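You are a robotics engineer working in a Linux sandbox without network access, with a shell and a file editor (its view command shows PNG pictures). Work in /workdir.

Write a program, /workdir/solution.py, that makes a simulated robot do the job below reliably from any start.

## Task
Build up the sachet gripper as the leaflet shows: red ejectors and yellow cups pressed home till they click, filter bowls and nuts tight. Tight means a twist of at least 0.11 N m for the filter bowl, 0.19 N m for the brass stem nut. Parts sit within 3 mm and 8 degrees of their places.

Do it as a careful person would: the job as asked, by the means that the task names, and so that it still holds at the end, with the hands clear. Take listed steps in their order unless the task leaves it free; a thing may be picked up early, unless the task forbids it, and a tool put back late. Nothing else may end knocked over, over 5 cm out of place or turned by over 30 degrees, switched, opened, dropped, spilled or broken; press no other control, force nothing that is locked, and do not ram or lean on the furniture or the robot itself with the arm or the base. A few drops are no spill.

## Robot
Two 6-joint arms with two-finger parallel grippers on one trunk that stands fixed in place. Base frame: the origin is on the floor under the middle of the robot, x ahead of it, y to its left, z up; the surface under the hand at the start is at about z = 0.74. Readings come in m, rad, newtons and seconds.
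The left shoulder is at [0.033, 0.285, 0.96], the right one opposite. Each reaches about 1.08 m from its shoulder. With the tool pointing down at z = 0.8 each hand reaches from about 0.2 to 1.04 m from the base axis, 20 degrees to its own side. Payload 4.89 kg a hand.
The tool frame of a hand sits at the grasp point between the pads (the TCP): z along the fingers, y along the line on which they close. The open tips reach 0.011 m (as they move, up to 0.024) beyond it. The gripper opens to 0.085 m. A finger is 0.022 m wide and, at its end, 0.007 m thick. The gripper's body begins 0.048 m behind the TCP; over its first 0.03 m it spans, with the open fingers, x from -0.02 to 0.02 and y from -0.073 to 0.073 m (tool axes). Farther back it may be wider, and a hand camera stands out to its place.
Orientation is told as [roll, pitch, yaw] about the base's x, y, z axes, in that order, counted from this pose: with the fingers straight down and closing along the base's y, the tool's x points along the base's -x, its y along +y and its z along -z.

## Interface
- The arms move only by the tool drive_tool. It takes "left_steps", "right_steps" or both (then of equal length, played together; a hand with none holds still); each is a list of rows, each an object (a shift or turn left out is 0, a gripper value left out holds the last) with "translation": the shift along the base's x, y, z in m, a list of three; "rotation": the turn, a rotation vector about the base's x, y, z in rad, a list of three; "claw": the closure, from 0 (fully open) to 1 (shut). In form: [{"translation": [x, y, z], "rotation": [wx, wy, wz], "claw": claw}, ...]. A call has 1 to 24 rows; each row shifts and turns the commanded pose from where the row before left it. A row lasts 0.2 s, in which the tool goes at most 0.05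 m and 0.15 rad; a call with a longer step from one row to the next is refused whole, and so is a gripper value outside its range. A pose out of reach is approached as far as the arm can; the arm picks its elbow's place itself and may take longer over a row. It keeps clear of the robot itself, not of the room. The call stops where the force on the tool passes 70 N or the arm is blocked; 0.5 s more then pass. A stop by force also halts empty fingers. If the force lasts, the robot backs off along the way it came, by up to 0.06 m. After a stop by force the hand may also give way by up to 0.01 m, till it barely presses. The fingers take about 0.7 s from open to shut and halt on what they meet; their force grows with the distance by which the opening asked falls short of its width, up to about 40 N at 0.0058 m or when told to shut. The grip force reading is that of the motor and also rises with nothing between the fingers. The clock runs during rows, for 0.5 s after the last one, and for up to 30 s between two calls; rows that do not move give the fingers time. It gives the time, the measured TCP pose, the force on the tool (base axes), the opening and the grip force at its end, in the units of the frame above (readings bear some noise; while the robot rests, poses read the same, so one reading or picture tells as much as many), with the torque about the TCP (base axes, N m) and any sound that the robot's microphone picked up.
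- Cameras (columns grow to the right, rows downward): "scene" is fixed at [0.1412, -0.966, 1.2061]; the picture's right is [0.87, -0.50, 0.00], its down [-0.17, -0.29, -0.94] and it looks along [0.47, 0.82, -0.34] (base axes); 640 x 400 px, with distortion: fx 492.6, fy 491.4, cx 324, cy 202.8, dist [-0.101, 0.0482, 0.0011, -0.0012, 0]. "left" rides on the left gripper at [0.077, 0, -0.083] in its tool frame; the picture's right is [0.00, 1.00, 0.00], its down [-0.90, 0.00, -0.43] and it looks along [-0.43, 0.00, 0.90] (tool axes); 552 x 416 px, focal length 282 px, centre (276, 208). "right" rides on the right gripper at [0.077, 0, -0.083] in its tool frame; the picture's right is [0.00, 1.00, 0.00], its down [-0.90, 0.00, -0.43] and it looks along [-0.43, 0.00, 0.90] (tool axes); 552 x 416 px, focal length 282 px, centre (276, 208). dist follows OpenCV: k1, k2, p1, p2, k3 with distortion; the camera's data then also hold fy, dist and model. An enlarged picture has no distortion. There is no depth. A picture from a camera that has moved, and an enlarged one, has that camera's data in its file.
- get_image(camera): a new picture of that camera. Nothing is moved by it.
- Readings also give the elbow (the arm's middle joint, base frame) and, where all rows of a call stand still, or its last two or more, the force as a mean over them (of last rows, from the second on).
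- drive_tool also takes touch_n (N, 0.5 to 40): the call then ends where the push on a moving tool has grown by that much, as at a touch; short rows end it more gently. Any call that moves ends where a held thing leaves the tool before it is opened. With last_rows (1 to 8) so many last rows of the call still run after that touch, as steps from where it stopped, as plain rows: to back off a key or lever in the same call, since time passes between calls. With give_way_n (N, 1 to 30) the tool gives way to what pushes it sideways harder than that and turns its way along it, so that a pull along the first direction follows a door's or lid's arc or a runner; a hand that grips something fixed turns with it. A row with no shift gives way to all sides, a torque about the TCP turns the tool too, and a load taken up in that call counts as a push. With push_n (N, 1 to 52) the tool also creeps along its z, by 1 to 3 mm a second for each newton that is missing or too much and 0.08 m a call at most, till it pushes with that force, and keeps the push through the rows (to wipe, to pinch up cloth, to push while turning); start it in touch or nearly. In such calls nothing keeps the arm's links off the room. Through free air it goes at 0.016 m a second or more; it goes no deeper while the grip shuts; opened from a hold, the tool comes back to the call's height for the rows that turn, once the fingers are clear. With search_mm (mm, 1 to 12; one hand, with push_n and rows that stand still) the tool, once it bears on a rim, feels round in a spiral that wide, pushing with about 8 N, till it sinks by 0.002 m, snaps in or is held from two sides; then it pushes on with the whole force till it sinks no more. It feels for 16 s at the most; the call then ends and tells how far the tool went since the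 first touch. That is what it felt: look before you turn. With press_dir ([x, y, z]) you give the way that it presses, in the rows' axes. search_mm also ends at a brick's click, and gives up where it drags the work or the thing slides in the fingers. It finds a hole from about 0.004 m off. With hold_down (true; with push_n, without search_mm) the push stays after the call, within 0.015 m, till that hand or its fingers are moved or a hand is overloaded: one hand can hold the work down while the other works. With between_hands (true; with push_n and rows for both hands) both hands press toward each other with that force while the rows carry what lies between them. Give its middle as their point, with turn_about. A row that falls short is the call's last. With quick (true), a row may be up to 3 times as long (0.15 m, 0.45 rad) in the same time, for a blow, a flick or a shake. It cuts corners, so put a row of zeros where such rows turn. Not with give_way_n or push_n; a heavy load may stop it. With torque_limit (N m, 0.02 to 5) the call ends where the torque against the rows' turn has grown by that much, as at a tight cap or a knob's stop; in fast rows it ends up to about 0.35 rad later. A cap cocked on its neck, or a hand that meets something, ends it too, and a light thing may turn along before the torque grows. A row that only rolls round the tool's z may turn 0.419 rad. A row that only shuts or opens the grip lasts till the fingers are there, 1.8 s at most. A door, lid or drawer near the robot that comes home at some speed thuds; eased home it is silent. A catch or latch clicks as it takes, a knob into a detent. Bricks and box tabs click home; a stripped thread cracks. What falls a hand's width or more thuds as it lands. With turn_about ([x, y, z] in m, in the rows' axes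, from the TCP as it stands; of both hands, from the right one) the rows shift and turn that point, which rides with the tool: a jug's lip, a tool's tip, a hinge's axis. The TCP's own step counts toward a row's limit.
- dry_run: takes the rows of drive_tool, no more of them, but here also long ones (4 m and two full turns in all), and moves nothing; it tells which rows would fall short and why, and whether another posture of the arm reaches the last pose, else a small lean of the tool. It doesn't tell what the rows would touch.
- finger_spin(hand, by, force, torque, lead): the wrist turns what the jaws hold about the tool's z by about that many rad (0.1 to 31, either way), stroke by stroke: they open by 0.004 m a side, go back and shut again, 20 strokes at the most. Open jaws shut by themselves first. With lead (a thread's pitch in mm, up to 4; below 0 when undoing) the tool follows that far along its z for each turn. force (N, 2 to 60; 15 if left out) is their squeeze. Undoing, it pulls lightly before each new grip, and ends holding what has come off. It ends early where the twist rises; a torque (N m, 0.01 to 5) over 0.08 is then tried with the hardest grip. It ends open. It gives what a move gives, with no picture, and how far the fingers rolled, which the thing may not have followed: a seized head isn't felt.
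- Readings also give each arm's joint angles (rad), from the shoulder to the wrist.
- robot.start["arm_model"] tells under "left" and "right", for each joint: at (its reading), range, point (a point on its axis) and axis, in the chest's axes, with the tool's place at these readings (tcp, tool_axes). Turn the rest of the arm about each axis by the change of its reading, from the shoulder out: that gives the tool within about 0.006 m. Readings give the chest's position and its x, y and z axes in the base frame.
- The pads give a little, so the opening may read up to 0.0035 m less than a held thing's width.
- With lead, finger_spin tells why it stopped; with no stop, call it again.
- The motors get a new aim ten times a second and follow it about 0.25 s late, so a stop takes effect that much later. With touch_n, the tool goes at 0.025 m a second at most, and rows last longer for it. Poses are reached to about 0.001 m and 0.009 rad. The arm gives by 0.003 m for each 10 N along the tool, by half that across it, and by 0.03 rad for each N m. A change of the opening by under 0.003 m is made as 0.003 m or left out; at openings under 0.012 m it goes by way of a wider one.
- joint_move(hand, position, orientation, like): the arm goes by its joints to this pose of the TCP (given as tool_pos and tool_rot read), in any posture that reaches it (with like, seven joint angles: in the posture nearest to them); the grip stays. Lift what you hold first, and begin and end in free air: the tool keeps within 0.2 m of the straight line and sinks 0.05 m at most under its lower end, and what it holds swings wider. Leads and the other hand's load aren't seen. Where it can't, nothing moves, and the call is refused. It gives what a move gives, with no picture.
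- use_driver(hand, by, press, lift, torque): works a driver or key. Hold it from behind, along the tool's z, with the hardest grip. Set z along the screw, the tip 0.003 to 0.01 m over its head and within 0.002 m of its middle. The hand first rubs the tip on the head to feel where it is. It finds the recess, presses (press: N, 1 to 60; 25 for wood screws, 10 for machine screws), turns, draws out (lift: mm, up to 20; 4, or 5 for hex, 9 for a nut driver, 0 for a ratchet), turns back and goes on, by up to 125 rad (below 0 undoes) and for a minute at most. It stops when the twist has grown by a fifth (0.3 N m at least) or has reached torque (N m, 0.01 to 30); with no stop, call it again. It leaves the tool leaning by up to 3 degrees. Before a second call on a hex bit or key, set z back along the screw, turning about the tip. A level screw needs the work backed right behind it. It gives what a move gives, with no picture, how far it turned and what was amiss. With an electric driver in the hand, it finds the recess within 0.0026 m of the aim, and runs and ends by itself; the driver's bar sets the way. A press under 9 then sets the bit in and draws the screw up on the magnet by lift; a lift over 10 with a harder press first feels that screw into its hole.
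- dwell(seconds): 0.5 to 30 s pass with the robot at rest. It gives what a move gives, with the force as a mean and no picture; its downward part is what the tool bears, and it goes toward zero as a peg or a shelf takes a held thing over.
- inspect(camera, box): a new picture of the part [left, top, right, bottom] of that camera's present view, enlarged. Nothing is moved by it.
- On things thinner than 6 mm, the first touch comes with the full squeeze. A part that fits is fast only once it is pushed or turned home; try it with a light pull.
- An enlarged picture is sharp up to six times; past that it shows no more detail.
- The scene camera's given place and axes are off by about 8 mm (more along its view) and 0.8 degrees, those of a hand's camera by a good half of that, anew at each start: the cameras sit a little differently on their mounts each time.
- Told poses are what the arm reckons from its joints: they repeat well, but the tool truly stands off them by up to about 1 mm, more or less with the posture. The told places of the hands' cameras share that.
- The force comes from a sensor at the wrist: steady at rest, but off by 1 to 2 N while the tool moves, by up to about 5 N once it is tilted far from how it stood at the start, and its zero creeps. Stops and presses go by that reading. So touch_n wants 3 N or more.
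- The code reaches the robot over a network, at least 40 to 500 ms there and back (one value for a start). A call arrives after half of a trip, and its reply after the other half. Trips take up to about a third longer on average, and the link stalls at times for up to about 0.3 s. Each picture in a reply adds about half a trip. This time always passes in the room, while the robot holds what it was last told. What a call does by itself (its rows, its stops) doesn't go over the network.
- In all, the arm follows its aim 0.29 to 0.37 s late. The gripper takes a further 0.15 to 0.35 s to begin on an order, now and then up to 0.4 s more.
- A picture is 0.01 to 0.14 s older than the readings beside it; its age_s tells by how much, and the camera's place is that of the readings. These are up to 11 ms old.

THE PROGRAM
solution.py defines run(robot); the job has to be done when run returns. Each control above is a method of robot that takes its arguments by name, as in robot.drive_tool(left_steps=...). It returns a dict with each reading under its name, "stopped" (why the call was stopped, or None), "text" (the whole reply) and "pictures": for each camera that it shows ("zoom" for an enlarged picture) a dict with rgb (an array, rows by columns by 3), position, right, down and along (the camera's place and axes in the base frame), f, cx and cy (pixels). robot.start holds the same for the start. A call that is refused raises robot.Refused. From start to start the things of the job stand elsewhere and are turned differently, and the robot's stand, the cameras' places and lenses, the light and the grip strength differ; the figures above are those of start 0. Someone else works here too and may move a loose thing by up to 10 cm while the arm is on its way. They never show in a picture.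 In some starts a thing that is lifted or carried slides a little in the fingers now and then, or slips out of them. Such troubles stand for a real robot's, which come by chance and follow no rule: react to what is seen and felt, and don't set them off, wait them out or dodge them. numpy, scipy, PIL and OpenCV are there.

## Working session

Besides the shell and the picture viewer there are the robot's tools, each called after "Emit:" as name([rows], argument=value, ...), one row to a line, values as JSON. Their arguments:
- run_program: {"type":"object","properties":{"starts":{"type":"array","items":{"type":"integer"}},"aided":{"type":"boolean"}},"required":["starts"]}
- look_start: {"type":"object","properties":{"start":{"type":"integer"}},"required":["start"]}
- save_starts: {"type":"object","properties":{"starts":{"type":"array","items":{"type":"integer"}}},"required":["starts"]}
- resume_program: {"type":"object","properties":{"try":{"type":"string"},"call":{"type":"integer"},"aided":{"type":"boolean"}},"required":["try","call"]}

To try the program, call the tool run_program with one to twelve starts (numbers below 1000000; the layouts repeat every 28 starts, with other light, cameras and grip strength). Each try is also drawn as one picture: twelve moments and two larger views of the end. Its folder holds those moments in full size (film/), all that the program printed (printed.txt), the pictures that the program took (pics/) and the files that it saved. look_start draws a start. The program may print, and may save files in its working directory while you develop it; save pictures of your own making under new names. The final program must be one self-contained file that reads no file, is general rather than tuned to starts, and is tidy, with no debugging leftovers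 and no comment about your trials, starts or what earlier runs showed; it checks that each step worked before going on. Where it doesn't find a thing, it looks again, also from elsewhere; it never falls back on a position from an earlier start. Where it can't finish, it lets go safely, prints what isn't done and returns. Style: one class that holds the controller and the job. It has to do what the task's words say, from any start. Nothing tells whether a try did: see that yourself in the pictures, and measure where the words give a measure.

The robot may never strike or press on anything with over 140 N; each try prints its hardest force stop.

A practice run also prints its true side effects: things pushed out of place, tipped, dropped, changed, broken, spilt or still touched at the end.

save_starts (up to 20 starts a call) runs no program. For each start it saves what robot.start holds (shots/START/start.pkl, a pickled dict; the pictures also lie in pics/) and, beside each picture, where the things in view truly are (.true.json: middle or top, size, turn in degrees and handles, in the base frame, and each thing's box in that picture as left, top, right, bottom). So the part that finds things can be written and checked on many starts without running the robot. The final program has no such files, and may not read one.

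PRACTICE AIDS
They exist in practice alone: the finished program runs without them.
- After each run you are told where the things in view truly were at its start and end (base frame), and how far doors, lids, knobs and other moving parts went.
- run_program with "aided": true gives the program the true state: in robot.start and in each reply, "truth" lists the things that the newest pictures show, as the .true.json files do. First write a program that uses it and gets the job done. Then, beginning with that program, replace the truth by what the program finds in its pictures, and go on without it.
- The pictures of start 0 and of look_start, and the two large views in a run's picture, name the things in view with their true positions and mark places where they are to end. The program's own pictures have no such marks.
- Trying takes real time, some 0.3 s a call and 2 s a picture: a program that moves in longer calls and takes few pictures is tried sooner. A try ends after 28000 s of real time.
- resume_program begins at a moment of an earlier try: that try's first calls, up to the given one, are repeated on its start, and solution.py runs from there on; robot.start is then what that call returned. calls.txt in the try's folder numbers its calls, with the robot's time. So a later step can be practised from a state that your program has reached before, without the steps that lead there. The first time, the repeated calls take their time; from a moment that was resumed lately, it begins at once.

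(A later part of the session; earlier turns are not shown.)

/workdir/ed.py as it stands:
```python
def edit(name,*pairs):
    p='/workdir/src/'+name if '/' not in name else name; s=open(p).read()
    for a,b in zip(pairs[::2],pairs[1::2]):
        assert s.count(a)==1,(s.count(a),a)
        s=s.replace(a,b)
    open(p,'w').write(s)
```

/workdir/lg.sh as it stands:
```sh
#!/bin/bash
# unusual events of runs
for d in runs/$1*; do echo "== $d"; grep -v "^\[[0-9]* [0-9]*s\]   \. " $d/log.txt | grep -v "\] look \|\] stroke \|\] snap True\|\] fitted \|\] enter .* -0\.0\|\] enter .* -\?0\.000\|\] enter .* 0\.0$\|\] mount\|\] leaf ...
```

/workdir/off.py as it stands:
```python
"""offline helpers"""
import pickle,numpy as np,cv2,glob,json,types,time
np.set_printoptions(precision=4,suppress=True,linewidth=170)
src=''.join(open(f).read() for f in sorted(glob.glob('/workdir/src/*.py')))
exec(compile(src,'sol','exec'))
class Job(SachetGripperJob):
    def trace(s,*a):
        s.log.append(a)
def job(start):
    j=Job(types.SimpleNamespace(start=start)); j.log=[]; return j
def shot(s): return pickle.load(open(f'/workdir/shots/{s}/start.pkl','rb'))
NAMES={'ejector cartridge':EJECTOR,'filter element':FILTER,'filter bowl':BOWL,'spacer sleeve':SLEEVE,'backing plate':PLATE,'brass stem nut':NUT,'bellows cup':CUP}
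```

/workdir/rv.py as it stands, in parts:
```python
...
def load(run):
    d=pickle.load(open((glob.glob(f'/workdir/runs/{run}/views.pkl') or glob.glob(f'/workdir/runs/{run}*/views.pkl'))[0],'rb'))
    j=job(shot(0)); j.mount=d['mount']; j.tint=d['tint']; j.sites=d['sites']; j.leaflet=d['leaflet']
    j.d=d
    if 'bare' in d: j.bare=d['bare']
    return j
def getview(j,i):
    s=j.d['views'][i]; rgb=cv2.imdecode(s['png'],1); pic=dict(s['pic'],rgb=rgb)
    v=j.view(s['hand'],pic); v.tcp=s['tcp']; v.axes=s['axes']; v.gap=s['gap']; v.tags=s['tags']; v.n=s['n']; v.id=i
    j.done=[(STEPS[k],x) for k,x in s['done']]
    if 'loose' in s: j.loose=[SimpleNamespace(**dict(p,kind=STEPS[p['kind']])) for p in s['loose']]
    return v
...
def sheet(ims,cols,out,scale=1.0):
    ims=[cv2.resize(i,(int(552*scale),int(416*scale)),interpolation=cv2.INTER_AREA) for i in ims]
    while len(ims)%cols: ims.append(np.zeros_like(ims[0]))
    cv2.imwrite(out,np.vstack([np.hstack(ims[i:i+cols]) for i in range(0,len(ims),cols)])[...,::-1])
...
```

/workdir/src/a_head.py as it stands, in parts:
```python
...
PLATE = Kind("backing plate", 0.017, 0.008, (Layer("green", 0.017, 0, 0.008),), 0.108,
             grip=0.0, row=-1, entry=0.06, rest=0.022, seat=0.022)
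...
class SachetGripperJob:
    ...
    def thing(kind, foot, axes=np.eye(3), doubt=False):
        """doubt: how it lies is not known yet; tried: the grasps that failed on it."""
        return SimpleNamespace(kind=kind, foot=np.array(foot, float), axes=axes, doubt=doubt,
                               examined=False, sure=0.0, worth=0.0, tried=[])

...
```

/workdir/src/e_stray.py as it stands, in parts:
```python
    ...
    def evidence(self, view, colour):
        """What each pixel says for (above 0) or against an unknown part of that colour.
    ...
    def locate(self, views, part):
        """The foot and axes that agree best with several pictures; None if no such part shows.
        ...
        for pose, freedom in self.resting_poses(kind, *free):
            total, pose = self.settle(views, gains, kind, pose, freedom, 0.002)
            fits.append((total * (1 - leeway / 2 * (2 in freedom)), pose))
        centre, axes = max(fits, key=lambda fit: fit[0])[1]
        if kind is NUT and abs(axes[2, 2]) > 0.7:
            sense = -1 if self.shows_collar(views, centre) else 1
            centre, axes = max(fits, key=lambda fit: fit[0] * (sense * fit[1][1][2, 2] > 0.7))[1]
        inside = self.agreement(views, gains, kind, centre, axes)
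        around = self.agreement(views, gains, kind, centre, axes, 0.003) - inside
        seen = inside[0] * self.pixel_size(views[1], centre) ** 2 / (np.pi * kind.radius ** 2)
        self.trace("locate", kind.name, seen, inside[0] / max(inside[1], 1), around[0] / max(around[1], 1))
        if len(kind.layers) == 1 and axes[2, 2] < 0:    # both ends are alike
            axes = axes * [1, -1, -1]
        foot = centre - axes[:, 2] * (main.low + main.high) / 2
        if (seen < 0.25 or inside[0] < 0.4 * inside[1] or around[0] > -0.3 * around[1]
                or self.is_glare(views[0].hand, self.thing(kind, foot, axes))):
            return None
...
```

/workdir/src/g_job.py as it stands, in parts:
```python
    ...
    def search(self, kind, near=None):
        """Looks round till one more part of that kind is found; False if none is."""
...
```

Emit:
run_program(starts=[176,177,178,179,180,181,196,197,198,199], aided=true)

```text
start 176: the program ran to its end; ended at 2723 s after 1211 calls; force stops 0; side effects: none; picture: runs/019_start176/film.png
truly, at the start (base frame, m): filter element middle [0.82, 0.254, 0.758], turned -174.0 degrees; spacer sleeve middle [0.751, 0.113, 0.751], turned -15.0 degrees; filter element middle [0.675, -0.254, 0.758], turned 167.0 degrees; spacer sleeve middle [0.489, -0.034, 0.751], turned 11.0 degrees; filter element middle [0.661, 0.041, 0.758], turned 18.0 degrees; spacer sleeve middle [0.748, -0.161, 0.751], turned 80.0 degrees; backing plate middle [0.543, -0.311, 0.756], turned -86.0 degrees; ejector cartridge middle [0.497, 0.216, 0.758], turned -134.0 degrees; filter bowl middle [0.437, 0.011, 0.765], turned -138.0 degrees; brass stem nut middle [0.721, -0.045, 0.747], turned -69.0 degrees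; bellows cup middle [0.786, -0.387, 0.755], turned -167.0 degrees; ejector cartridge middle [0.74, 0.153, 0.758], turned -96.0 degrees; filter bowl middle [0.529, -0.078, 0.765], turned -11.0 degrees; brass stem nut middle [0.857, -0.401, 0.747], turned -3.0 degrees; bellows cup middle [0.765, -0.237, 0.755], turned 68.0 degrees; ejector cartridge middle [0.82, 0.2, 0.758], turned -150.0 degrees
truly, at the end (base frame, m): filter element middle [0.67, -0.015, 0.813], turned -175.0 degrees; spacer sleeve middle [0.586, -0.015, 0.806], turned 15.0 degrees; filter element middle [0.67, -0.185, 0.813], turned 172.0 degrees; spacer sleeve middle [0.586, -0.1, 0.806], turned 7.0 degrees; filter element middle [0.67, -0.1, 0.813], turned 166.0 degrees; spacer sleeve middle [0.586, -0.186, 0.806], turned 82.0 degrees; backing plate middle [0.543, -0.31, 0.756], turned -85.0 degrees; ejector cartridge middle [0.628, -0.015, 0.797], turned -134.0 degrees; filter bowl middle [0.67, -0.1, 0.82], turned -149.0 degrees; brass stem nut middle [0.586, -0.015, 0.832], turned -132.0 degrees; bellows cup middle [0.586, -0.185, 0.856], turned -172.0 degrees; ejector cartridge middle [0.628, -0.185, 0.797], turned 27.0 degrees; filter bowl middle [0.67, -0.185, 0.82], turned 29.0 degrees; brass stem nut middle [0.586, -0.1, 0.832], turned -8.0 degrees; bellows cup middle [0.586, -0.015, 0.856], turned 67.0 degrees; ejector cartridge middle [0.628, -0.1, 0.797], turned 86.0 degrees
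FAIL backing plate no further backing plate was found
done 19

start 177: the program ran to its end; ended at 1625 s after 759 calls; force stops 0; side effects: none; picture: runs/019_start177/film.png
truly, at the start (base frame, m): filter element middle [0.757, 0.071, 0.758], turned 121.0 degrees; spacer sleeve middle [0.49, -0.162, 0.751], turned 115.0 degrees; filter element middle [0.75, -0.048, 0.758], turned -169.0 degrees; spacer sleeve middle [0.383, 0.12, 0.751], turned 34.0 degrees; filter element middle [0.499, 0.2, 0.758], turned -99.0 degrees; spacer sleeve middle [0.645, 0.187, 0.751], turned -155.0 degrees; backing plate middle [0.533, -0.526, 0.756], turned -109.0 degrees; ejector cartridge middle [0.492, 0.047, 0.758], turned 51.0 degrees; filter bowl middle [0.722, -0.185, 0.765], turned -117.0 degrees; brass stem nut middle [0.443, -0.178, 0.747], turned -156.0 degrees; bellows cup middle [0.752, -0.455, 0.755], turned -117.0 degrees; ejector cartridge middle [0.733, -0.104, 0.758], turned 19.0 degrees; filter bowl middle [0.84, 0.061, 0.765], turned -166.0 degrees; brass stem nut middle [0.421, -0.441, 0.747], turned -45.0 degrees; bellows cup middle [0.436, -0.266, 0.755], turned 176.0 degrees; ejector cartridge middle [0.678, -0.093, 0.758], turned 142.0 degrees
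truly, at the end (base frame, m): filter element middle [0.62, -0.251, 0.813], turned 125.0 degrees; filter element middle [0.62, -0.336, 0.813], turned 123.0 degrees; spacer sleeve middle [0.536, -0.335, 0.806], turned 44.0 degrees; filter element middle [0.62, -0.165, 0.813], turned -106.0 degrees; spacer sleeve middle [0.536, -0.165, 0.806], turned -144.0 degrees; backing plate middle [0.536, -0.25, 0.821], turned -90.0 degrees; ejector cartridge middle [0.578, -0.165, 0.797], turned 57.0 degrees; filter bowl middle [0.62, -0.335, 0.82], turned -22.0 degrees; brass stem nut middle [0.536, -0.165, 0.832], turned -171.0 degrees; bellows cup middle [0.536, -0.25, 0.856], turned -117.0 degrees; ejector cartridge middle [0.578, -0.335, 0.797], turned 63.0 degrees; filter bowl middle [0.62, -0.25, 0.82], turned -159.0 degrees; brass stem nut middle [0.536, -0.335, 0.832], turned -60.0 degrees; bellows cup middle [0.536, -0.165, 0.856], turned -179.0 degrees; ejector cartridge middle [0.578, -0.25, 0.797], turned 136.0 degrees; filter bowl middle [0.62, -0.165, 0.82], turned 146.0 degrees
done 19

start 178: the program ran to its end; ended at 1564 s after 756 calls; force stops 0; side effects: none; picture: runs/019_start178/film.png
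truly, at the start (base frame, m): filter element middle [0.73, 0.302, 0.758], turned -139.0 degrees; spacer sleeve middle [0.504, 0.023, 0.751], turned -74.0 degrees; filter element middle [0.723, 0.184, 0.758], turned 166.0 degrees; spacer sleeve middle [0.68, -0.133, 0.751], turned 99.0 degrees; filter element middle [0.727, 0.064, 0.758], turned -58.0 degrees; spacer sleeve middle [0.837, 0.225, 0.751], turned 72.0 degrees; backing plate middle [0.501, -0.304, 0.756], turned -95.0 degrees; ejector cartridge middle [0.591, 0.319, 0.758], turned 1.0 degrees; filter bowl middle [0.455, 0.228, 0.765], turned 4.0 degrees; brass stem nut middle [0.677, -0.399, 0.747], turned -82.0 degrees; bellows cup middle [0.657, -0.188, 0.755], turned -42.0 degrees; ejector cartridge middle [0.645, 0.022, 0.758], turned 154.0 degrees; filter bowl middle [0.481, 0.133, 0.765], turned -76.0 degrees; brass stem nut middle [0.467, -0.101, 0.747], turned -93.0 degrees; bellows cup middle [0.769, -0.165, 0.755], turned 6.0 degrees; ejector cartridge middle [0.405, -0.044, 0.758], turned 129.0 degrees
truly, at the end (base frame, m): filter element middle [0.62, -0.015, 0.813], turned -144.0 degrees; spacer sleeve middle [0.536, -0.015, 0.806], turned -21.0 degrees; filter element middle [0.62, -0.1, 0.813], turned 161.0 degrees; spacer sleeve middle [0.536, -0.185, 0.806], turned 129.0 degrees; filter element middle [0.62, -0.185, 0.813], turned -62.0 degrees; spacer sleeve middle [0.536, -0.1, 0.806], turned 56.0 degrees; backing plate middle [0.536, -0.1, 0.821], turned -90.0 degrees; filter bowl middle [0.62, -0.015, 0.82], turned -1.0 degrees; brass stem nut middle [0.536, -0.1, 0.832], turned -104.0 degrees; bellows cup middle [0.536, -0.185, 0.856], turned -79.0 degrees; filter bowl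 middle [0.62, -0.1, 0.82], turned -81.0 degrees; brass stem nut middle [0.536, -0.015, 0.832], turned -124.0 degrees; bellows cup middle [0.536, -0.015, 0.856], turned -7.0 degrees; ejector cartridge middle [0.578, -0.185, 0.797], turned 144.0 degrees; filter bowl middle [0.62, -0.185, 0.82], turned -128.0 degrees; brass stem nut middle [0.536, -0.185, 0.832], turned 172.0 degrees
done 19

start 179: the program ran to its end; ended at 1686 s after 769 calls; force stops 0; side effects: none; picture: runs/019_start179/film.png
truly, at the start (base frame, m): filter element middle [0.614, 0.005, 0.758], turned -149.0 degrees; spacer sleeve middle [0.603, -0.064, 0.751], turned -55.0 degrees; filter element middle [0.656, 0.129, 0.758], turned 130.0 degrees; spacer sleeve middle [0.874, -0.038, 0.751], turned -15.0 degrees; filter element middle [0.533, -0.09, 0.758], turned -56.0 degrees; spacer sleeve middle [0.656, -0.227, 0.751], turned -72.0 degrees; backing plate middle [0.567, -0.276, 0.756], turned -95.0 degrees; ejector cartridge middle [0.794, 0.255, 0.758], turned 18.0 degrees; filter bowl middle [0.569, 0.141, 0.765], turned 89.0 degrees; brass stem nut middle [0.836, -0.236, 0.747], turned -164.0 degrees; bellows cup middle [0.758, -0.475, 0.755], turned -174.0 degrees; ejector cartridge middle [0.823, -0.044, 0.758], turned 50.0 degrees; filter bowl middle [0.836, 0.197, 0.765], turned 172.0 degrees; brass stem nut middle [0.612, -0.439, 0.747], turned 81.0 degrees; bellows cup middle [0.79, -0.298, 0.755], turned -62.0 degrees; ejector cartridge middle [0.859, -0.085, 0.758], turned -42.0 degrees
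truly, at the end (base frame, m): filter element middle [0.77, -0.185, 0.813], turned 51.0 degrees; filter element middle [0.77, -0.015, 0.813], turned 107.0 degrees; filter element middle [0.77, -0.1, 0.813], turned -51.0 degrees; spacer sleeve middle [0.686, -0.185, 0.806], turned -126.0 degrees; backing plate middle [0.686, -0.1, 0.821], turned -90.0 degrees; ejector cartridge middle [0.728, -0.015, 0.797], turned 33.0 degrees; filter bowl middle [0.77, -0.185, 0.82], turned 84.0 degrees; brass stem nut middle [0.686, -0.1, 0.832], turned 173.0 degrees; bellows cup middle [0.686, -0.185, 0.856], turned -175.0 degrees; ejector cartridge middle [0.728, -0.1, 0.797], turned 35.0 degrees; filter bowl middle [0.77, -0.015, 0.82], turned 165.0 degrees; brass stem nut middle [0.686, -0.185, 0.832], turned 67.0 degrees; bellows cup middle [0.686, -0.015, 0.856], turned -53.0 degrees; filter bowl middle [0.77, -0.1, 0.82], turned 103.0 degrees; brass stem nut middle [0.686, -0.015, 0.832], turned 132.0 degrees; bellows cup middle [0.686, -0.1, 0.856], turned -42.0 degrees
FAIL ejector rounds
done 19

start 180: the program ran to its end; ended at 2112 s after 886 calls; force stops 0; side effects: none; picture: runs/019_start180/film.png
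truly, at the start (base frame, m): filter element middle [0.707, 0.142, 0.758], turned 6.0 degrees; spacer sleeve middle [0.547, 0.291, 0.751], turned -20.0 degrees; filter element middle [0.593, 0.039, 0.758], turned 132.0 degrees; spacer sleeve middle [0.459, 0.202, 0.751], turned 129.0 degrees; filter element middle [0.673, 0.094, 0.758], turned 175.0 degrees; spacer sleeve middle [0.52, 0.044, 0.751], turned -50.0 degrees; backing plate middle [0.539, -0.369, 0.756], turned -88.0 degrees; ejector cartridge middle [0.365, 0.073, 0.758], turned 27.0 degrees; filter bowl middle [0.71, -0.03, 0.765], turned -55.0 degrees; brass stem nut middle [0.337, -0.306, 0.747], turned 133.0 degrees; bellows cup middle [0.753, -0.506, 0.755], turned 134.0 degrees; ejector cartridge middle [0.627, 0.332, 0.758], turned 22.0 degrees; filter bowl middle [0.355, 0.29, 0.765], turned 34.0 degrees; brass stem nut middle [0.696, -0.345, 0.747], turned 70.0 degrees; bellows cup middle [0.618, -0.386, 0.755], turned -76.0 degrees; ejector cartridge middle [0.347, -0.06, 0.758], turned 106.0 degrees
truly, at the end (base frame, m): filter element middle [0.62, -0.185, 0.813], turned 0.0 degrees; spacer sleeve middle [0.536, -0.015, 0.806], turned -111.0 degrees; filter element middle [0.62, -0.1, 0.813], turned 127.0 degrees; spacer sleeve middle [0.536, -0.101, 0.806], turned 126.0 degrees; filter element middle [0.62, -0.015, 0.813], turned -179.0 degrees; spacer sleeve middle [0.536, -0.186, 0.806], turned -110.0 degrees; backing plate middle [0.536, -0.1, 0.821], turned -90.0 degrees; ejector cartridge middle [0.578, -0.1, 0.797], turned 22.0 degrees; filter bowl middle [0.62, -0.015, 0.82], turned 76.0 degrees; brass stem nut middle [0.536, -0.1, 0.832], turned 117.0 degrees; bellows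 cup middle [0.536, -0.1, 0.856], turned 137.0 degrees; ejector cartridge middle [0.578, -0.015, 0.797], turned 23.0 degrees; filter bowl middle [0.62, -0.1, 0.82], turned 35.0 degrees; brass stem nut middle [0.536, -0.185, 0.832], turned 91.0 degrees; bellows cup middle [0.536, -0.185, 0.856], turned -82.0 degrees; ejector cartridge middle [0.578, -0.185, 0.797], turned 58.0 degrees
done 19

start 181: the program ran to its end; ended at 2257 s after 994 calls; force stops 0; side effects: none; picture: runs/019_start181/film.png
truly, at the start (base frame, m): filter element middle [0.703, 0.057, 0.758], turned -155.0 degrees; spacer sleeve middle [0.386, -0.083, 0.751], turned -117.0 degrees; filter element middle [0.415, -0.271, 0.758], turned -43.0 degrees; spacer sleeve middle [0.651, 0.037, 0.751], turned -113.0 degrees; filter element middle [0.62, -0.053, 0.758], turned -172.0 degrees; spacer sleeve middle [0.689, 0.144, 0.751], turned 99.0 degrees; backing plate middle [0.529, -0.413, 0.756], turned -91.0 degrees; ejector cartridge middle [0.4, 0.195, 0.758], turned -91.0 degrees; filter bowl middle [0.408, -0.025, 0.765], turned -176.0 degrees; brass stem nut middle [0.606, -0.387, 0.747], turned -161.0 degrees; bellows cup middle [0.672, -0.027, 0.755], turned -116.0 degrees; ejector cartridge middle [0.599, -0.09, 0.758], turned -119.0 degrees; filter bowl middle [0.641, -0.14, 0.765], turned 4.0 degrees; brass stem nut middle [0.641, -0.523, 0.747], turned 118.0 degrees; bellows cup middle [0.425, -0.226, 0.755], turned -168.0 degrees; ejector cartridge middle [0.653, -0.078, 0.758], turned 112.0 degrees
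truly, at the end (base frame, m): filter element middle [0.57, -0.201, 0.813], turned -150.0 degrees; spacer sleeve middle [0.486, -0.285, 0.806], turned -170.0 degrees; filter element middle [0.57, -0.285, 0.813], turned -41.0 degrees; filter element middle [0.57, -0.115, 0.813], turned 141.0 degrees; backing plate middle [0.486, -0.2, 0.821], turned -90.0 degrees; ejector cartridge middle [0.528, -0.115, 0.797], turned 179.0 degrees; filter bowl middle [0.57, -0.2, 0.82], turned 163.0 degrees; brass stem nut middle [0.486, -0.2, 0.832], turned 178.0 degrees; bellows cup middle [0.486, -0.115, 0.856], turned -76.0 degrees; ejector cartridge middle [0.528, -0.285, 0.797], turned -149.0 degrees; filter bowl middle [0.57, -0.115, 0.82], turned 102.0 degrees; brass stem nut middle [0.486, -0.285, 0.832], turned 107.0 degrees; bellows cup middle [0.486, -0.2, 0.856], turned 54.0 degrees; ejector cartridge middle [0.528, -0.2, 0.797], turned -157.0 degrees; filter bowl middle [0.57, -0.285, 0.82], turned -42.0 degrees; bellows cup middle [0.486, -0.285, 0.856], turned -145.0 degrees
done 19

start 196: the program ran to its end; ended at 2049 s after 876 calls; force stops 0; side effects: none; picture: runs/019_start196/film.png
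truly, at the start (base frame, m): filter element middle [0.716, 0.156, 0.758], turned -35.0 degrees; spacer sleeve middle [0.477, 0.112, 0.751], turned -51.0 degrees; filter element middle [0.723, 0.043, 0.758], turned 69.0 degrees; spacer sleeve middle [0.529, 0.108, 0.751], turned -44.0 degrees; filter element middle [0.746, 0.083, 0.758], turned 13.0 degrees; spacer sleeve middle [0.812, -0.148, 0.751], turned -143.0 degrees; backing plate middle [0.58, -0.355, 0.756], turned -100.0 degrees; ejector cartridge middle [0.691, 0.222, 0.758], turned 68.0 degrees; filter bowl middle [0.765, -0.031, 0.765], turned -16.0 degrees; brass stem nut middle [0.728, -0.272, 0.747], turned 123.0 degrees; bellows cup middle [0.685, -0.551, 0.755], turned 22.0 degrees; ejector cartridge middle [0.529, -0.208, 0.758], turned -106.0 degrees; filter bowl middle [0.465, -0.112, 0.765], turned 67.0 degrees; brass stem nut middle [0.475, -0.202, 0.747], turned 19.0 degrees; bellows cup middle [0.846, -0.501, 0.755], turned 0.0 degrees; ejector cartridge middle [0.574, 0.056, 0.758], turned -159.0 degrees
truly, at the end (base frame, m): filter element middle [0.67, -0.065, 0.813], turned -35.0 degrees; spacer sleeve middle [0.586, -0.15, 0.806], turned 8.0 degrees; filter element middle [0.67, -0.151, 0.813], turned 74.0 degrees; spacer sleeve middle [0.586, -0.065, 0.806], turned -160.0 degrees; filter element middle [0.67, -0.236, 0.813], turned -120.0 degrees; spacer sleeve middle [0.586, -0.235, 0.806], turned -49.0 degrees; backing plate middle [0.586, -0.15, 0.821], turned -90.0 degrees; ejector cartridge middle [0.628, -0.065, 0.797], turned 32.0 degrees; filter bowl middle [0.67, -0.065, 0.82], turned 70.0 degrees; brass stem nut middle [0.586, -0.15, 0.832], turned 101.0 degrees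; bellows cup middle [0.586, -0.235, 0.856], turned 54.0 degrees; ejector cartridge middle [0.628, -0.235, 0.797], turned -87.0 degrees; filter bowl middle [0.67, -0.15, 0.82], turned 109.0 degrees; brass stem nut middle [0.586, -0.065, 0.832], turned 5.0 degrees; bellows cup middle [0.586, -0.065, 0.856], turned -25.0 degrees; ejector cartridge middle [0.628, -0.15, 0.797], turned -124.0 degrees
done 19

start 197: the program ran to its end; ended at 1499 s after 719 calls; force stops 0; side effects: none; picture: runs/019_start197/film.png
truly, at the start (base frame, m): filter element middle [0.695, 0.238, 0.758], turned 68.0 degrees; spacer sleeve middle [0.292, 0.045, 0.751], turned -30.0 degrees; filter element middle [0.723, -0.07, 0.758], turned -7.0 degrees; spacer sleeve middle [0.422, -0.075, 0.751], turned -166.0 degrees; filter element middle [0.66, 0.314, 0.758], turned 133.0 degrees; spacer sleeve middle [0.549, 0.07, 0.751], turned 14.0 degrees; backing plate middle [0.436, -0.292, 0.756], turned -72.0 degrees; ejector cartridge middle [0.654, 0.101, 0.758], turned -64.0 degrees; filter bowl middle [0.444, 0.083, 0.765], turned -124.0 degrees; brass stem nut middle [0.692, -0.143, 0.747], turned -115.0 degrees; bellows cup middle [0.536, -0.468, 0.755], turned -105.0 degrees; ejector cartridge middle [0.279, 0.188, 0.758], turned 67.0 degrees; filter bowl middle [0.629, 0.153, 0.765], turned 17.0 degrees; brass stem nut middle [0.6, -0.254, 0.747], turned -75.0 degrees; bellows cup middle [0.635, 0.01, 0.755], turned 6.0 degrees; ejector cartridge middle [0.666, -0.098, 0.758], turned -164.0 degrees
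truly, at the end (base frame, m): filter element middle [0.57, -0.05, 0.813], turned 53.0 degrees; spacer sleeve middle [0.486, -0.05, 0.806], turned -119.0 degrees; filter element middle [0.57, -0.135, 0.813], turned -8.0 degrees; spacer sleeve middle [0.486, -0.135, 0.806], turned -146.0 degrees; filter element middle [0.57, 0.034, 0.813], turned 128.0 degrees; spacer sleeve middle [0.486, 0.034, 0.806], turned -18.0 degrees; backing plate middle [0.486, -0.051, 0.821], turned -90.0 degrees; ejector cartridge middle [0.528, 0.035, 0.797], turned -49.0 degrees; filter bowl middle [0.57, -0.05, 0.82], turned -119.0 degrees; brass stem nut middle [0.486, 0.035, 0.832], turned -137.0 degrees; bellows cup middle [0.486, -0.135, 0.856], turned -141.0 degrees; ejector cartridge middle [0.528, -0.05, 0.797], turned -62.0 degrees; filter bowl middle [0.57, 0.035, 0.82], turned 46.0 degrees; brass stem nut middle [0.486, -0.135, 0.832], turned -87.0 degrees; bellows cup middle [0.486, 0.035, 0.856], turned 3.0 degrees; ejector cartridge middle [0.528, -0.135, 0.797], turned -149.0 degrees
done 19

start 198: the program ran to its end; ended at 1529 s after 721 calls; force stops 0; side effects: none; picture: runs/019_start198/film.png
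truly, at the start (base frame, m): filter element middle [0.746, 0.298, 0.758], turned -102.0 degrees; spacer sleeve middle [0.747, 0.187, 0.751], turned -94.0 degrees; filter element middle [0.514, 0.245, 0.758], turned 146.0 degrees; spacer sleeve middle [0.481, 0.031, 0.751], turned -91.0 degrees; filter element middle [0.748, 0.337, 0.758], turned 55.0 degrees; spacer sleeve middle [0.492, -0.181, 0.751], turned -68.0 degrees; backing plate middle [0.626, -0.272, 0.756], turned -73.0 degrees; ejector cartridge middle [0.381, 0.202, 0.758], turned 111.0 degrees; filter bowl middle [0.721, 0.071, 0.765], turned -3.0 degrees; brass stem nut middle [0.774, -0.093, 0.747], turned -17.0 degrees; bellows cup middle [0.783, -0.217, 0.755], turned 91.0 degrees; ejector cartridge middle [0.63, 0.405, 0.758], turned -59.0 degrees; filter bowl middle [0.806, 0.082, 0.765], turned 21.0 degrees; brass stem nut middle [0.716, -0.249, 0.747], turned -109.0 degrees; bellows cup middle [0.393, -0.162, 0.755], turned -170.0 degrees; ejector cartridge middle [0.444, -0.04, 0.758], turned 7.0 degrees
truly, at the end (base frame, m): spacer sleeve middle [0.586, 0.035, 0.806], turned -129.0 degrees; filter element middle [0.67, -0.135, 0.813], turned 151.0 degrees; spacer sleeve middle [0.586, -0.05, 0.806], turned 179.0 degrees; backing plate middle [0.586, -0.05, 0.821], turned -90.0 degrees; ejector cartridge middle [0.628, -0.05, 0.797], turned 115.0 degrees; filter bowl middle [0.67, 0.035, 0.82], turned -18.0 degrees; brass stem nut middle [0.586, 0.035, 0.832], turned -23.0 degrees; bellows cup middle [0.586, -0.05, 0.856], turned 91.0 degrees; ejector cartridge middle [0.628, 0.035, 0.797], turned -65.0 degrees; brass stem nut middle [0.586, -0.05, 0.832], turned -122.0 degrees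; bellows cup middle [0.586, 0.035, 0.856], turned -169.0 degrees; ejector cartridge middle [0.628, -0.135, 0.797], turned 12.0 degrees; filter bowl middle [0.67, -0.135, 0.82], turned -128.0 degrees; brass stem nut middle [0.586, -0.135, 0.832], turned -56.0 degrees; bellows cup middle [0.586, -0.135, 0.856], turned 166.0 degrees; tie rod nut middle [0.553, -0.6, 0.751], turned -90.0 degrees
done 19

start 199: the program ran to its end; ended at 1826 s after 759 calls; force stops 0; side effects: none; picture: runs/019_start199/film.png
truly, at the start (base frame, m): filter element middle [0.628, 0.32, 0.758], turned -40.0 degrees; spacer sleeve middle [0.719, 0.131, 0.751], turned -178.0 degrees; filter element middle [0.338, 0.296, 0.758], turned 0.0 degrees; spacer sleeve middle [0.439, -0.06, 0.751], turned 58.0 degrees; filter element middle [0.718, -0.075, 0.758], turned 61.0 degrees; spacer sleeve middle [0.359, -0.086, 0.751], turned -33.0 degrees; backing plate middle [0.465, -0.329, 0.756], turned -91.0 degrees; ejector cartridge middle [0.683, 0.125, 0.758], turned 18.0 degrees; filter bowl middle [0.303, 0.07, 0.765], turned -137.0 degrees; brass stem nut middle [0.247, -0.145, 0.747], turned -142.0 degrees; bellows cup middle [0.407, -0.144, 0.755], turned 40.0 degrees; ejector cartridge middle [0.607, 0.029, 0.758], turned -142.0 degrees; filter bowl middle [0.636, -0.057, 0.765], turned -86.0 degrees; brass stem nut middle [0.702, -0.385, 0.747], turned -96.0 degrees; bellows cup middle [0.573, -0.352, 0.755], turned 28.0 degrees; ejector cartridge middle [0.341, 0.005, 0.758], turned 6.0 degrees
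truly, at the end (base frame, m): 
done 19
```

```bash
cd /workdir; for d in runs/019*; do echo $d $(grep -c DROP $d/log.txt) $(grep -c "left the tool" $d/log.txt) $(grep "FAIL" $d/log.txt | cut -c1-200); done; ./lg.sh 019_start176 200 | grep -A14 "DROP.*plate" | head -50
```

```text
runs/019_start176 11 0 [969 2133s] FAIL no further backing plate was found backing plate: [ 0.543 -0.31 0.756]/0
runs/019_start177 5 0
runs/019_start178 8 0
runs/019_start179 8 0 [183 340s] FAIL rounds ejector: [ 0.728 -0.015 0.797]/0 [ 0.728 -0.1 0.797]/0 [ 0.788 -0.083 0.748]/90
runs/019_start180 9 0
runs/019_start181 8 0
runs/019_start196 9 0
runs/019_start197 6 0
runs/019_start198 6 0
runs/019_start199 7 1
[655 1444s] DROP lift 3/5 at [ 0.5436 -0.311   0.9079] backing plate: [ 0.543 -0.31   0.756]/0
[655 1444s] dropped 
[660 1453s] guesses 145 {kind=backing plate foot=[ 0.5436 -0.311   0.752 ] doubt=True sure=0.7037} {kind=backing plate foot=[ 0.5432 -0.3103  0.753 ] doubt=True sure=0.8593}
[666 1466s] locate backing plate 13.5979 0.9933 -0.2172
[669 1476s] guesses 149 {kind=backing plate foot=[ 0.5443 -0.312   0.752 ] doubt=True sure=0.8057} {kind=backing plate foot=[ 0.546  -0.3295  0.753 ] doubt=True sure=0.8971}
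[675 1487s] locate backing plate 13.3367 0.9928 -0.202
[677 1490s] guesses 153 {kind=backing plate foot=[ 0.5458 -0.3112  0.752 ] doubt=True sure=0.7827} {kind=backing plate foot=[ 0.5445 -0.2971  0.753 ] doubt=True sure=0.8981}
[679 1494s] guesses 154 {kind=backing plate foot=[ 0.5458 -0.3112  0.752 ] doubt=True sure=0.7827}
[682 1503s] guesses 155 {kind=backing plate foot=[ 0.5458 -0.3112  0.752 ] doubt=True sure=0.7827}
[684 1506s] guesses 156 {kind=backing plate foot=[ 0.5458 -0.3112  0.752 ] doubt=True sure=0.7827}
[686 1509s] guesses 157 {kind=backing plate foot=[ 0.5427 -0.3096  0.752 ] doubt=True sure=0.7089} {kind=backing plate foot=[ 0.5421 -0.309   0.753 ] doubt=True sure=0.9274}
[689 1517s] guesses 158 {kind=backing plate foot=[ 0.5405 -0.3119  0.752 ] doubt=True sure=0.6867} {kind=backing plate foot=[ 0.5402 -0.3105  0.753 ] doubt=True sure=0.8837}
[691 1521s] guesses 159 {kind=backing plate foot=[ 0.5405 -0.3119  0.752 ] doubt=True sure=0.6867}
[693 1526s] guesses 160 {kind=backing plate foot=[ 0.5405 -0.3119  0.752 ] doubt=True sure=0.6867}
[695 1531s] guesses 161 {kind=backing plate foot=[ 0.5436 -0.311   0.752 ] doubt=True sure=0.7405} {kind=backing plate foot=[ 0.5465 -0.3375  0.753 ] doubt=True sure=0.9528}
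```

```bash
cd /workdir; ./lg.sh 019_start179 200 | sed '/FAIL/q' | tail -36; tail -5 runs/019_start199/log.txt | cut -c1-200
```

```text
== runs/019_start179
[72 108s] enter ejector 0.0023
[90 145s] DROP lift 3/5 at [ 0.8592 -0.0855  0.93  ] ejector: [ 0.728 -0.015  0.797]/0 [ 0.823 -0.044  0.758]/0 [ 0.841 -0.101  0.748]/90
[90 145s] dropped 
[94 152s] guesses 26 {kind=ejector foot=[ 0.831  -0.1067  0.74  ] doubt=True sure=0.6473} {kind=ejector foot=[ 0.8354 -0.1064  0.73  ] doubt=True sure=0.7138}
[100 165s] locate ejector 4.0512 0.9366 -1.02
[100 165s] examined {kind=ejector foot=[ 0.8543 -0.0896  0.748 ] doubt=False sure=1.0} [-0.7573 -0.653   0.    ]
[120 205s] grasp right {kind=ejector foot=[ 0.8543 -0.0896  0.748 ] doubt=False sure=1.0} {cost=8.9457 yaw=0.7116 pitch=0.0 lean=0.0 gap=0.034}
[126 219s] rest {kind=ejector foot=[ 0.7127 -0.2873  0.748 ] doubt=False sure=0.0} 0.7854 0.0
[128 222s] DROP carry 1/6 at [ 0.7442 -0.2371  0.9201] ejector: [ 0.728 -0.015  0.797]/0 [ 0.728 -0.1    0.797]/0 [ 0.788 -0.083  0.748]/90
[128 222s] dropped 
[132 229s] guesses 35
[134 234s] guesses 36 {kind=ejector foot=[ 0.7912 -0.087   0.74  ] doubt=True sure=0.4711} {kind=ejector foot=[ 0.7933 -0.074   0.73  ] doubt=True sure=0.4065}
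[141 249s] locate ejector 3.9919 0.9605 -1.056
[141 249s] examined {kind=ejector foot=[ 0.7824 -0.1004  0.748 ] doubt=False sure=1.0} [0.3298 0.944  0.    ]
[148 264s] locate ejector 3.9655 0.9642 -1.0742
[148 264s] examined {kind=ejector foot=[ 0.7822 -0.1008  0.748 ] doubt=False sure=1.0} [0.3323 0.9432 0.    ]
[155 279s] locate ejector 3.9586 0.9539 -1.0271
[155 279s] examined {kind=ejector foot=[ 0.7826 -0.1008  0.748 ] doubt=False sure=1.0} [0.3345 0.9424 0.    ]
[162 294s] locate ejector 3.9973 0.9586 -1.1093
[162 294s] examined {kind=ejector foot=[ 0.7823 -0.1008  0.748 ] doubt=False sure=1.0} [0.3387 0.9409 0.    ]
[169 310s] locate ejector 3.9515 0.9574 -1.0217
[169 310s] examined {kind=ejector foot=[ 0.7823 -0.1004  0.748 ] doubt=False sure=1.0} [0.3373 0.9414 0.    ]
[176 324s] locate ejector 3.9362 0.9588 -1.0873
[176 324s] examined {kind=ejector foot=[ 0.7821 -0.1006  0.748 ] doubt=False sure=1.0} [0.3444 0.9388 0.    ]
[183 340s] locate ejector 4.0092 0.9574 -1.0598
[183 340s] examined {kind=ejector foot=[ 0.7824 -0.1006  0.748 ] doubt=False sure=1.0} [0.3326 0.9431 0.    ]
[183 340s] FAIL rounds ejector: [ 0.728 -0.015  0.797]/0 [ 0.728 -0.1    0.797]/0 [ 0.788 -0.083  0.748]/90
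[749 1819s] fitted v142 {kind=cup foot=[0.4856 0.0343 0.841 ] quality=1.0 shown=1 cover=0.7784 spill=0.0} [ 0.0002 -0.0003  0.    ]
[750 1819s]   . r n=1  p=[0.4852, 0.0337, 0.9143] r=[-0.006, -0.002, -1.565] F=[-0.5, -0.8, -1.4] Mz=0.01 g=0.038/0.1 
[751 1821s]   . r n=1  p=[0.4854, 0.0338, 0.9505] r=[0.004, 0.005, -1.566] F=[-0.8, 0.0, -1.8] Mz=0.0 g=0.038/0.0 
[752 1822s]   . r n=14  p=[0.3994, -0.6001, 1.0499] r=[0.003, -0.002, -0.796] F=[-0.2, 0.5, -1.1] Mz=0.0 g=0.038/0.0 
[752 1826s] real 2381
```

View /workdir/runs/019_start199/film.png

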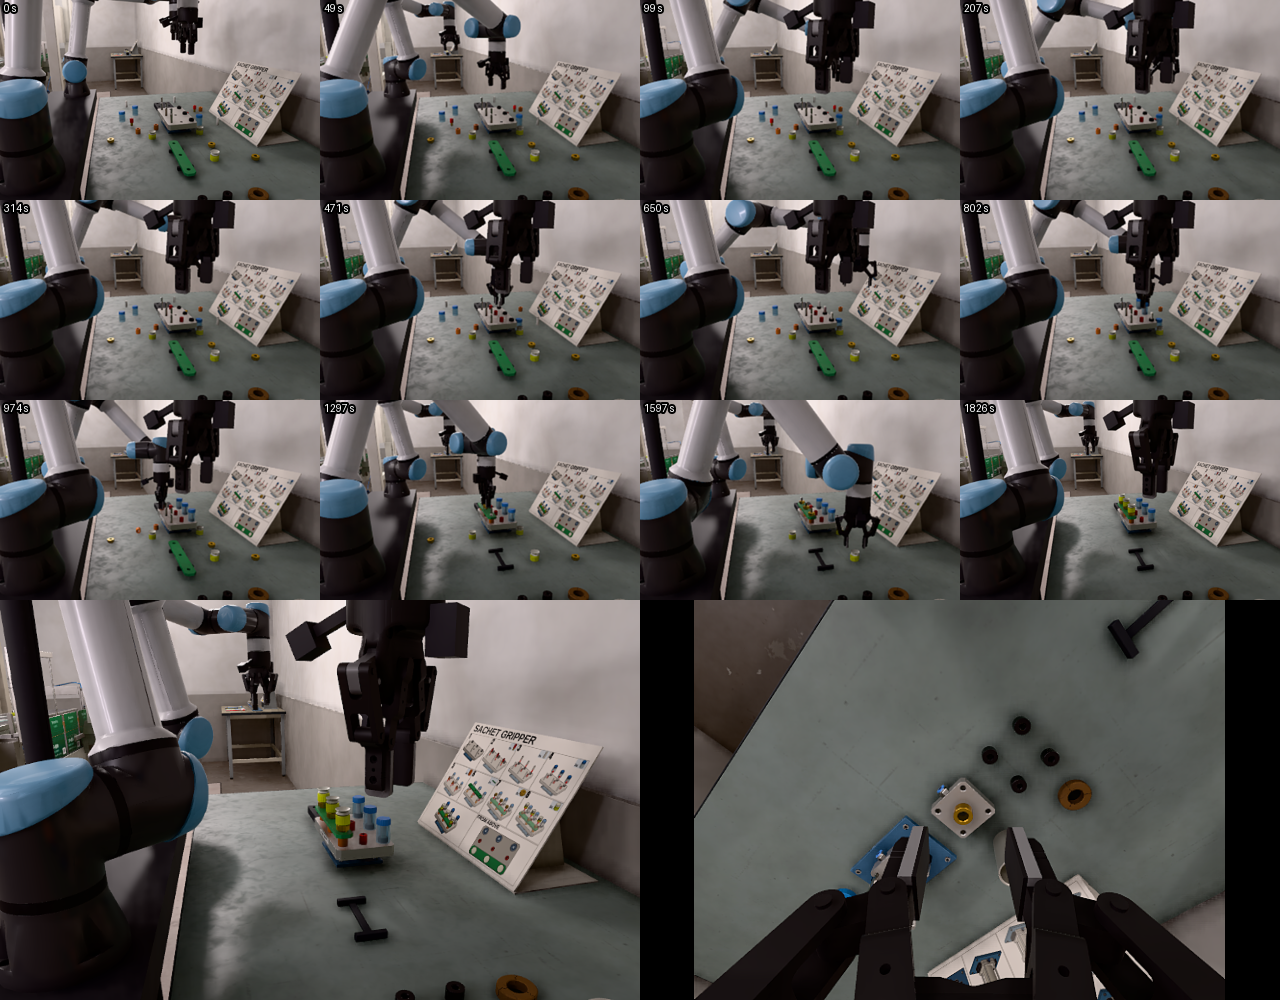

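```bash
cd /workdir; cat > t27.py <<'E'
from rv import *
j=load('019_start176'); j.trace=lambda *a: print(a[0],[np.round(x,3) if isinstance(x,float) else x for x in a[1:]]) if a[0]=='locate' else None
V=[getview(j,i) for i in (146,147,148)]
p=j.thing(PLATE,[0.5436,-0.311,0.752],doubt=True)
r=j.locate(V,p); print(r, j.tint)
g=[np.uint8(np.clip(np.dstack([j.evidence(v,'green')[0]]*3)*200+100,0,255)) for v in V]
sheet([v.picture['rgb'] for v in V]+g,3,'pics/m.png',0.7)
E
python3 t27.py; grep -h "locate backing" runs/01[589]*/log.txt | awk '{print $NF}' | sort -n | tr '\n' ' '
```

```text
locate ['backing plate', np.float64(13.5), np.float64(0.992), np.float64(-0.13)]
None {'left': array([1.0461, 1.    , 0.9993], dtype=float32), 'right': array([1.0102, 1.    , 1.0173], dtype=float32)}
-0.9975 -0.9941 -0.9921 -0.9919 -0.9915 -0.984 -0.9784 -0.9718 -0.969 -0.9603 -0.9307 -0.9197 -0.9178 -0.9124 -0.898 -0.8893 -0.8716 -0.8693 -0.8107 -0.8095 -0.7217 -0.6825 -0.6819 -0.6745 -0.6704 -0.6545 -0.6442 -0.6027 -0.33 -0.306 -0.2848 -0.2718 -0.2565 -0.2552 -0.2509 -0.2466 -0.2459 -0.2458 -0.2399 -0.2359 -0.2328 -0.2262 -0.2219 -0.2172 -0.202 -0.1975 -0.1968 -0.1917 -0.151 
```

View /workdir/pics/m.png

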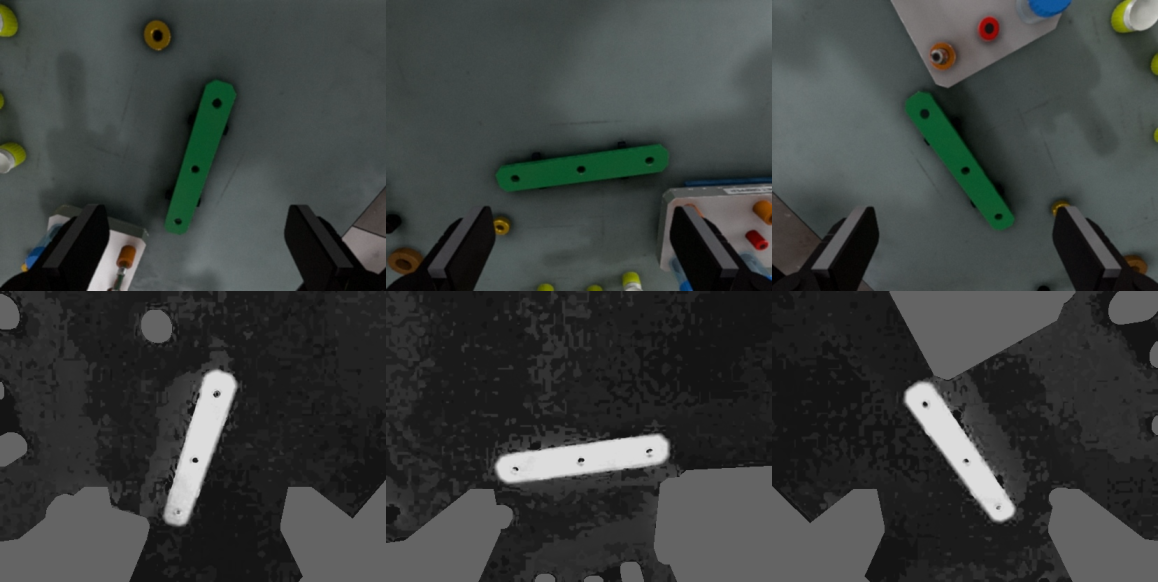

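```bash
cd /workdir; python3 - <<'E'
from ed import edit
edit('e_stray.py',"centre, axes, 0.003) - inside","centre, axes, 0.003 + kind.length / 20) - inside")
import re,glob,collections,numpy as np
S=collections.defaultdict(list)
for f in sorted(glob.glob('runs/01[589]*/log.txt')):
    for l in open(f):
        m=re.search(r'^\[(\d+) .*\] locate (.*) (\S+) (\S+) (\S+)$',l)
        if m: S[m[2]].append((float(m[3]),float(m[4]),float(m[5]),f[5:17],m[1]))
for k,v in S.items():
    a=np.array([x[:3] for x in v]); ok=(a[:,0]>=0.25)&(a[:,1]>=0.4)&(a[:,2]<=-0.3)
    print(k,len(v),ok.sum(),'accepted: min seen',np.sort(a[ok,0])[:3],'min in',np.sort(a[ok,1])[:3],'max around',np.sort(a[ok,2])[-4:])
    if k not in('filter element','backing plate'): print('    rejected',[x for x,o in zip(v,ok) if not o and x[0]>0.2][:12])
E
python3 t27.py
```

```text
ejector 91 90 accepted: min seen [1.7045 1.8877 2.2944] min in [0.6606 0.7207 0.7486] max around [-0.9979 -0.9952 -0.991  -0.9865]
    rejected []
filter element 242 115 accepted: min seen [0.2992 0.3396 0.4163] min in [0.4077 0.4122 0.4171] max around [-0.3574 -0.3494 -0.3448 -0.335 ]
filter bowl 73 71 accepted: min seen [1.0013 1.1158 1.3531] min in [0.7906 0.8006 0.8123] max around [-1.037  -1.0332 -1.0183 -0.9668]
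    rejected []
backing plate 49 30 accepted: min seen [8.5732 8.9172 9.1976] min in [0.9549 0.9566 0.9569] max around [-0.6442 -0.6027 -0.33   -0.306 ]
stem nut 97 89 accepted: min seen [0.634  0.6408 0.6529] min in [0.4611 0.5708 0.5903] max around [-0.9085 -0.9049 -0.857  -0.7068]
    rejected [(0.2092, 0.9576, -0.9499, '015_start113', '867'), (0.2066, 0.9712, -0.9644, '015_start113', '1035')]
spacer sleeve 67 61 accepted: min seen [1.9723 2.058  2.1511] min in [0.8814 0.8828 0.8829] max around [-0.8932 -0.8863 -0.8858 -0.8094]
    rejected [(1.2498, 0.6661, -0.1197, '015_start117', '551'), (1.2128, 0.6765, -0.1784, '015_start119', '531'), (0.8345, 0.5251, -0.188, '015_start121', '584'), (1.4174, 0.6719, -0.1206, '018_start169', '613'), (1.278, 0.6561, -0.1684, '018_start170', '425'), (1.6122, 0.7607, 0.0824, '019_start196', '538')]
cup 71 51 accepted: min seen [1.096  1.1583 1.2045] min in [0.7338 0.7366 0.7404] max around [-0.7947 -0.7788 -0.6942 -0.398 ]
    rejected [(0.235, 0.876, 0.272, '018_start172', '1066'), (0.3365, 0.9579, 0.3362, '018_start172', '1110'), (0.2376, 0.797, 0.1483, '018_start172', '1121'), (0.2278, 0.867, 0.3059, '018_start172', '1193'), (0.3254, 0.9402, 0.3094, '018_start172', '1237'), (0.2348, 0.7864, 0.0819, '018_start172', '1248')]
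locate ['backing plate', np.float64(13.5), np.float64(0.992), np.float64(-0.748)]
(array([ 0.5438, -0.3117,  0.752 ]), array([[-0.0938, -0.9956,  0.    ],
       [ 0.9956, -0.0938,  0.    ],
       [ 0.    ,  0.    ,  1.    ]])) {'left': array([1.0461, 1.    , 0.9993], dtype=float32), 'right': array([1.0102, 1.    , 1.0173], dtype=float32)}
```

```bash
cd /workdir; grep -H -A1 "locate cup.* -0.398\|locate cup.* -0.6942" runs/01[589]*/log.txt | cut -c1-200; grep -h -B8 "^\[538 .*locate" runs/019_start196/log.txt | grep guesses | cut -c1-220; python3 - <<'E'
import re,glob,numpy as np
acc=[];rej=[]
for f in sorted(glob.glob('runs/01[589]*/log.txt')):
    L=open(f).read().split('\n')
    for i,l in enumerate(L):
        m=re.search(r'^\[(\d+) .*\] locate (filter element) (\S+) (\S+) (\S+)$',l)
        if m and 'examined' in L[i+1]:
            z=re.search(r'foot=\[([^\]]*)\]',L[i+1])[1].split()
            acc.append((round(float(m[4])-float(m[5]),2),float(m[3]),float(m[4]),float(m[5]),z[2],f[5:17],m[1]))
for a in sorted(acc)[:14]: print(a)
E
```

```text
runs/019_start197/log.txt:[671 1420s] locate cup 2.0081 0.9497 -0.6942
runs/019_start197/log.txt-[671 1420s] examined {kind=cup foot=[ 0.5116 -0.4734  0.754 ] doubt=False sure=1.0} [-0.9533  0.3019  0.    ]
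--
runs/019_start199/log.txt:[714 1731s] locate cup 2.0536 0.9573 -0.398
runs/019_start199/log.txt-[714 1731s] examined {kind=cup foot=[ 0.6327 -0.127   0.754 ] doubt=False sure=1.0} [0.5611 0.8278 0.    ]
[531 1229s] guesses 111 {kind=spacer sleeve foot=[ 0.6839 -0.655   0.74  ] doubt=True sure=0.5412} {kind=spacer sleeve foot=[ 0.5844 -0.0651  0.794 ] doubt=True sure=0.7381}
(0.81, 0.5186, 0.4556, -0.3574, '0.794', '015_start115', '229')
(1.02, 1.6278, 0.6867, -0.335, '0.7952', '015_start123', '223')
(1.1, 0.771, 0.4267, -0.6747, '0.7953', '015_start123', '199')
(1.12, 0.5674, 0.4586, -0.6566, '0.7906', '015_start123', '251')
(1.12, 0.8816, 0.4422, -0.6764, '0.7955', '015_start123', '146')
(1.15, 0.7277, 0.5433, -0.6073, '0.7912', '015_start123', '320')
(1.15, 0.8114, 0.5862, -0.5636, '0.7915', '015_start123', '205')
(1.2, 0.9483, 0.4896, -0.7112, '0.7999', '015_start114', '261')
(1.2, 0.9649, 0.5047, -0.6998, '0.7994', '015_start114', '280')
(1.23, 0.3396, 0.4171, -0.8169, '0.7897', '015_start123', '235')
(1.36, 2.6197, 0.9441, -0.4174, '0.7955', '015_start115', '206')
(1.46, 0.7447, 0.4618, -1.0, '0.739', '018_start172', '288')
(1.48, 1.1368, 0.5333, -0.9432, '0.795', '015_start121', '297')
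(1.52, 0.8795, 0.5244, -1.0, '0.74', '015_start118', '206')
```

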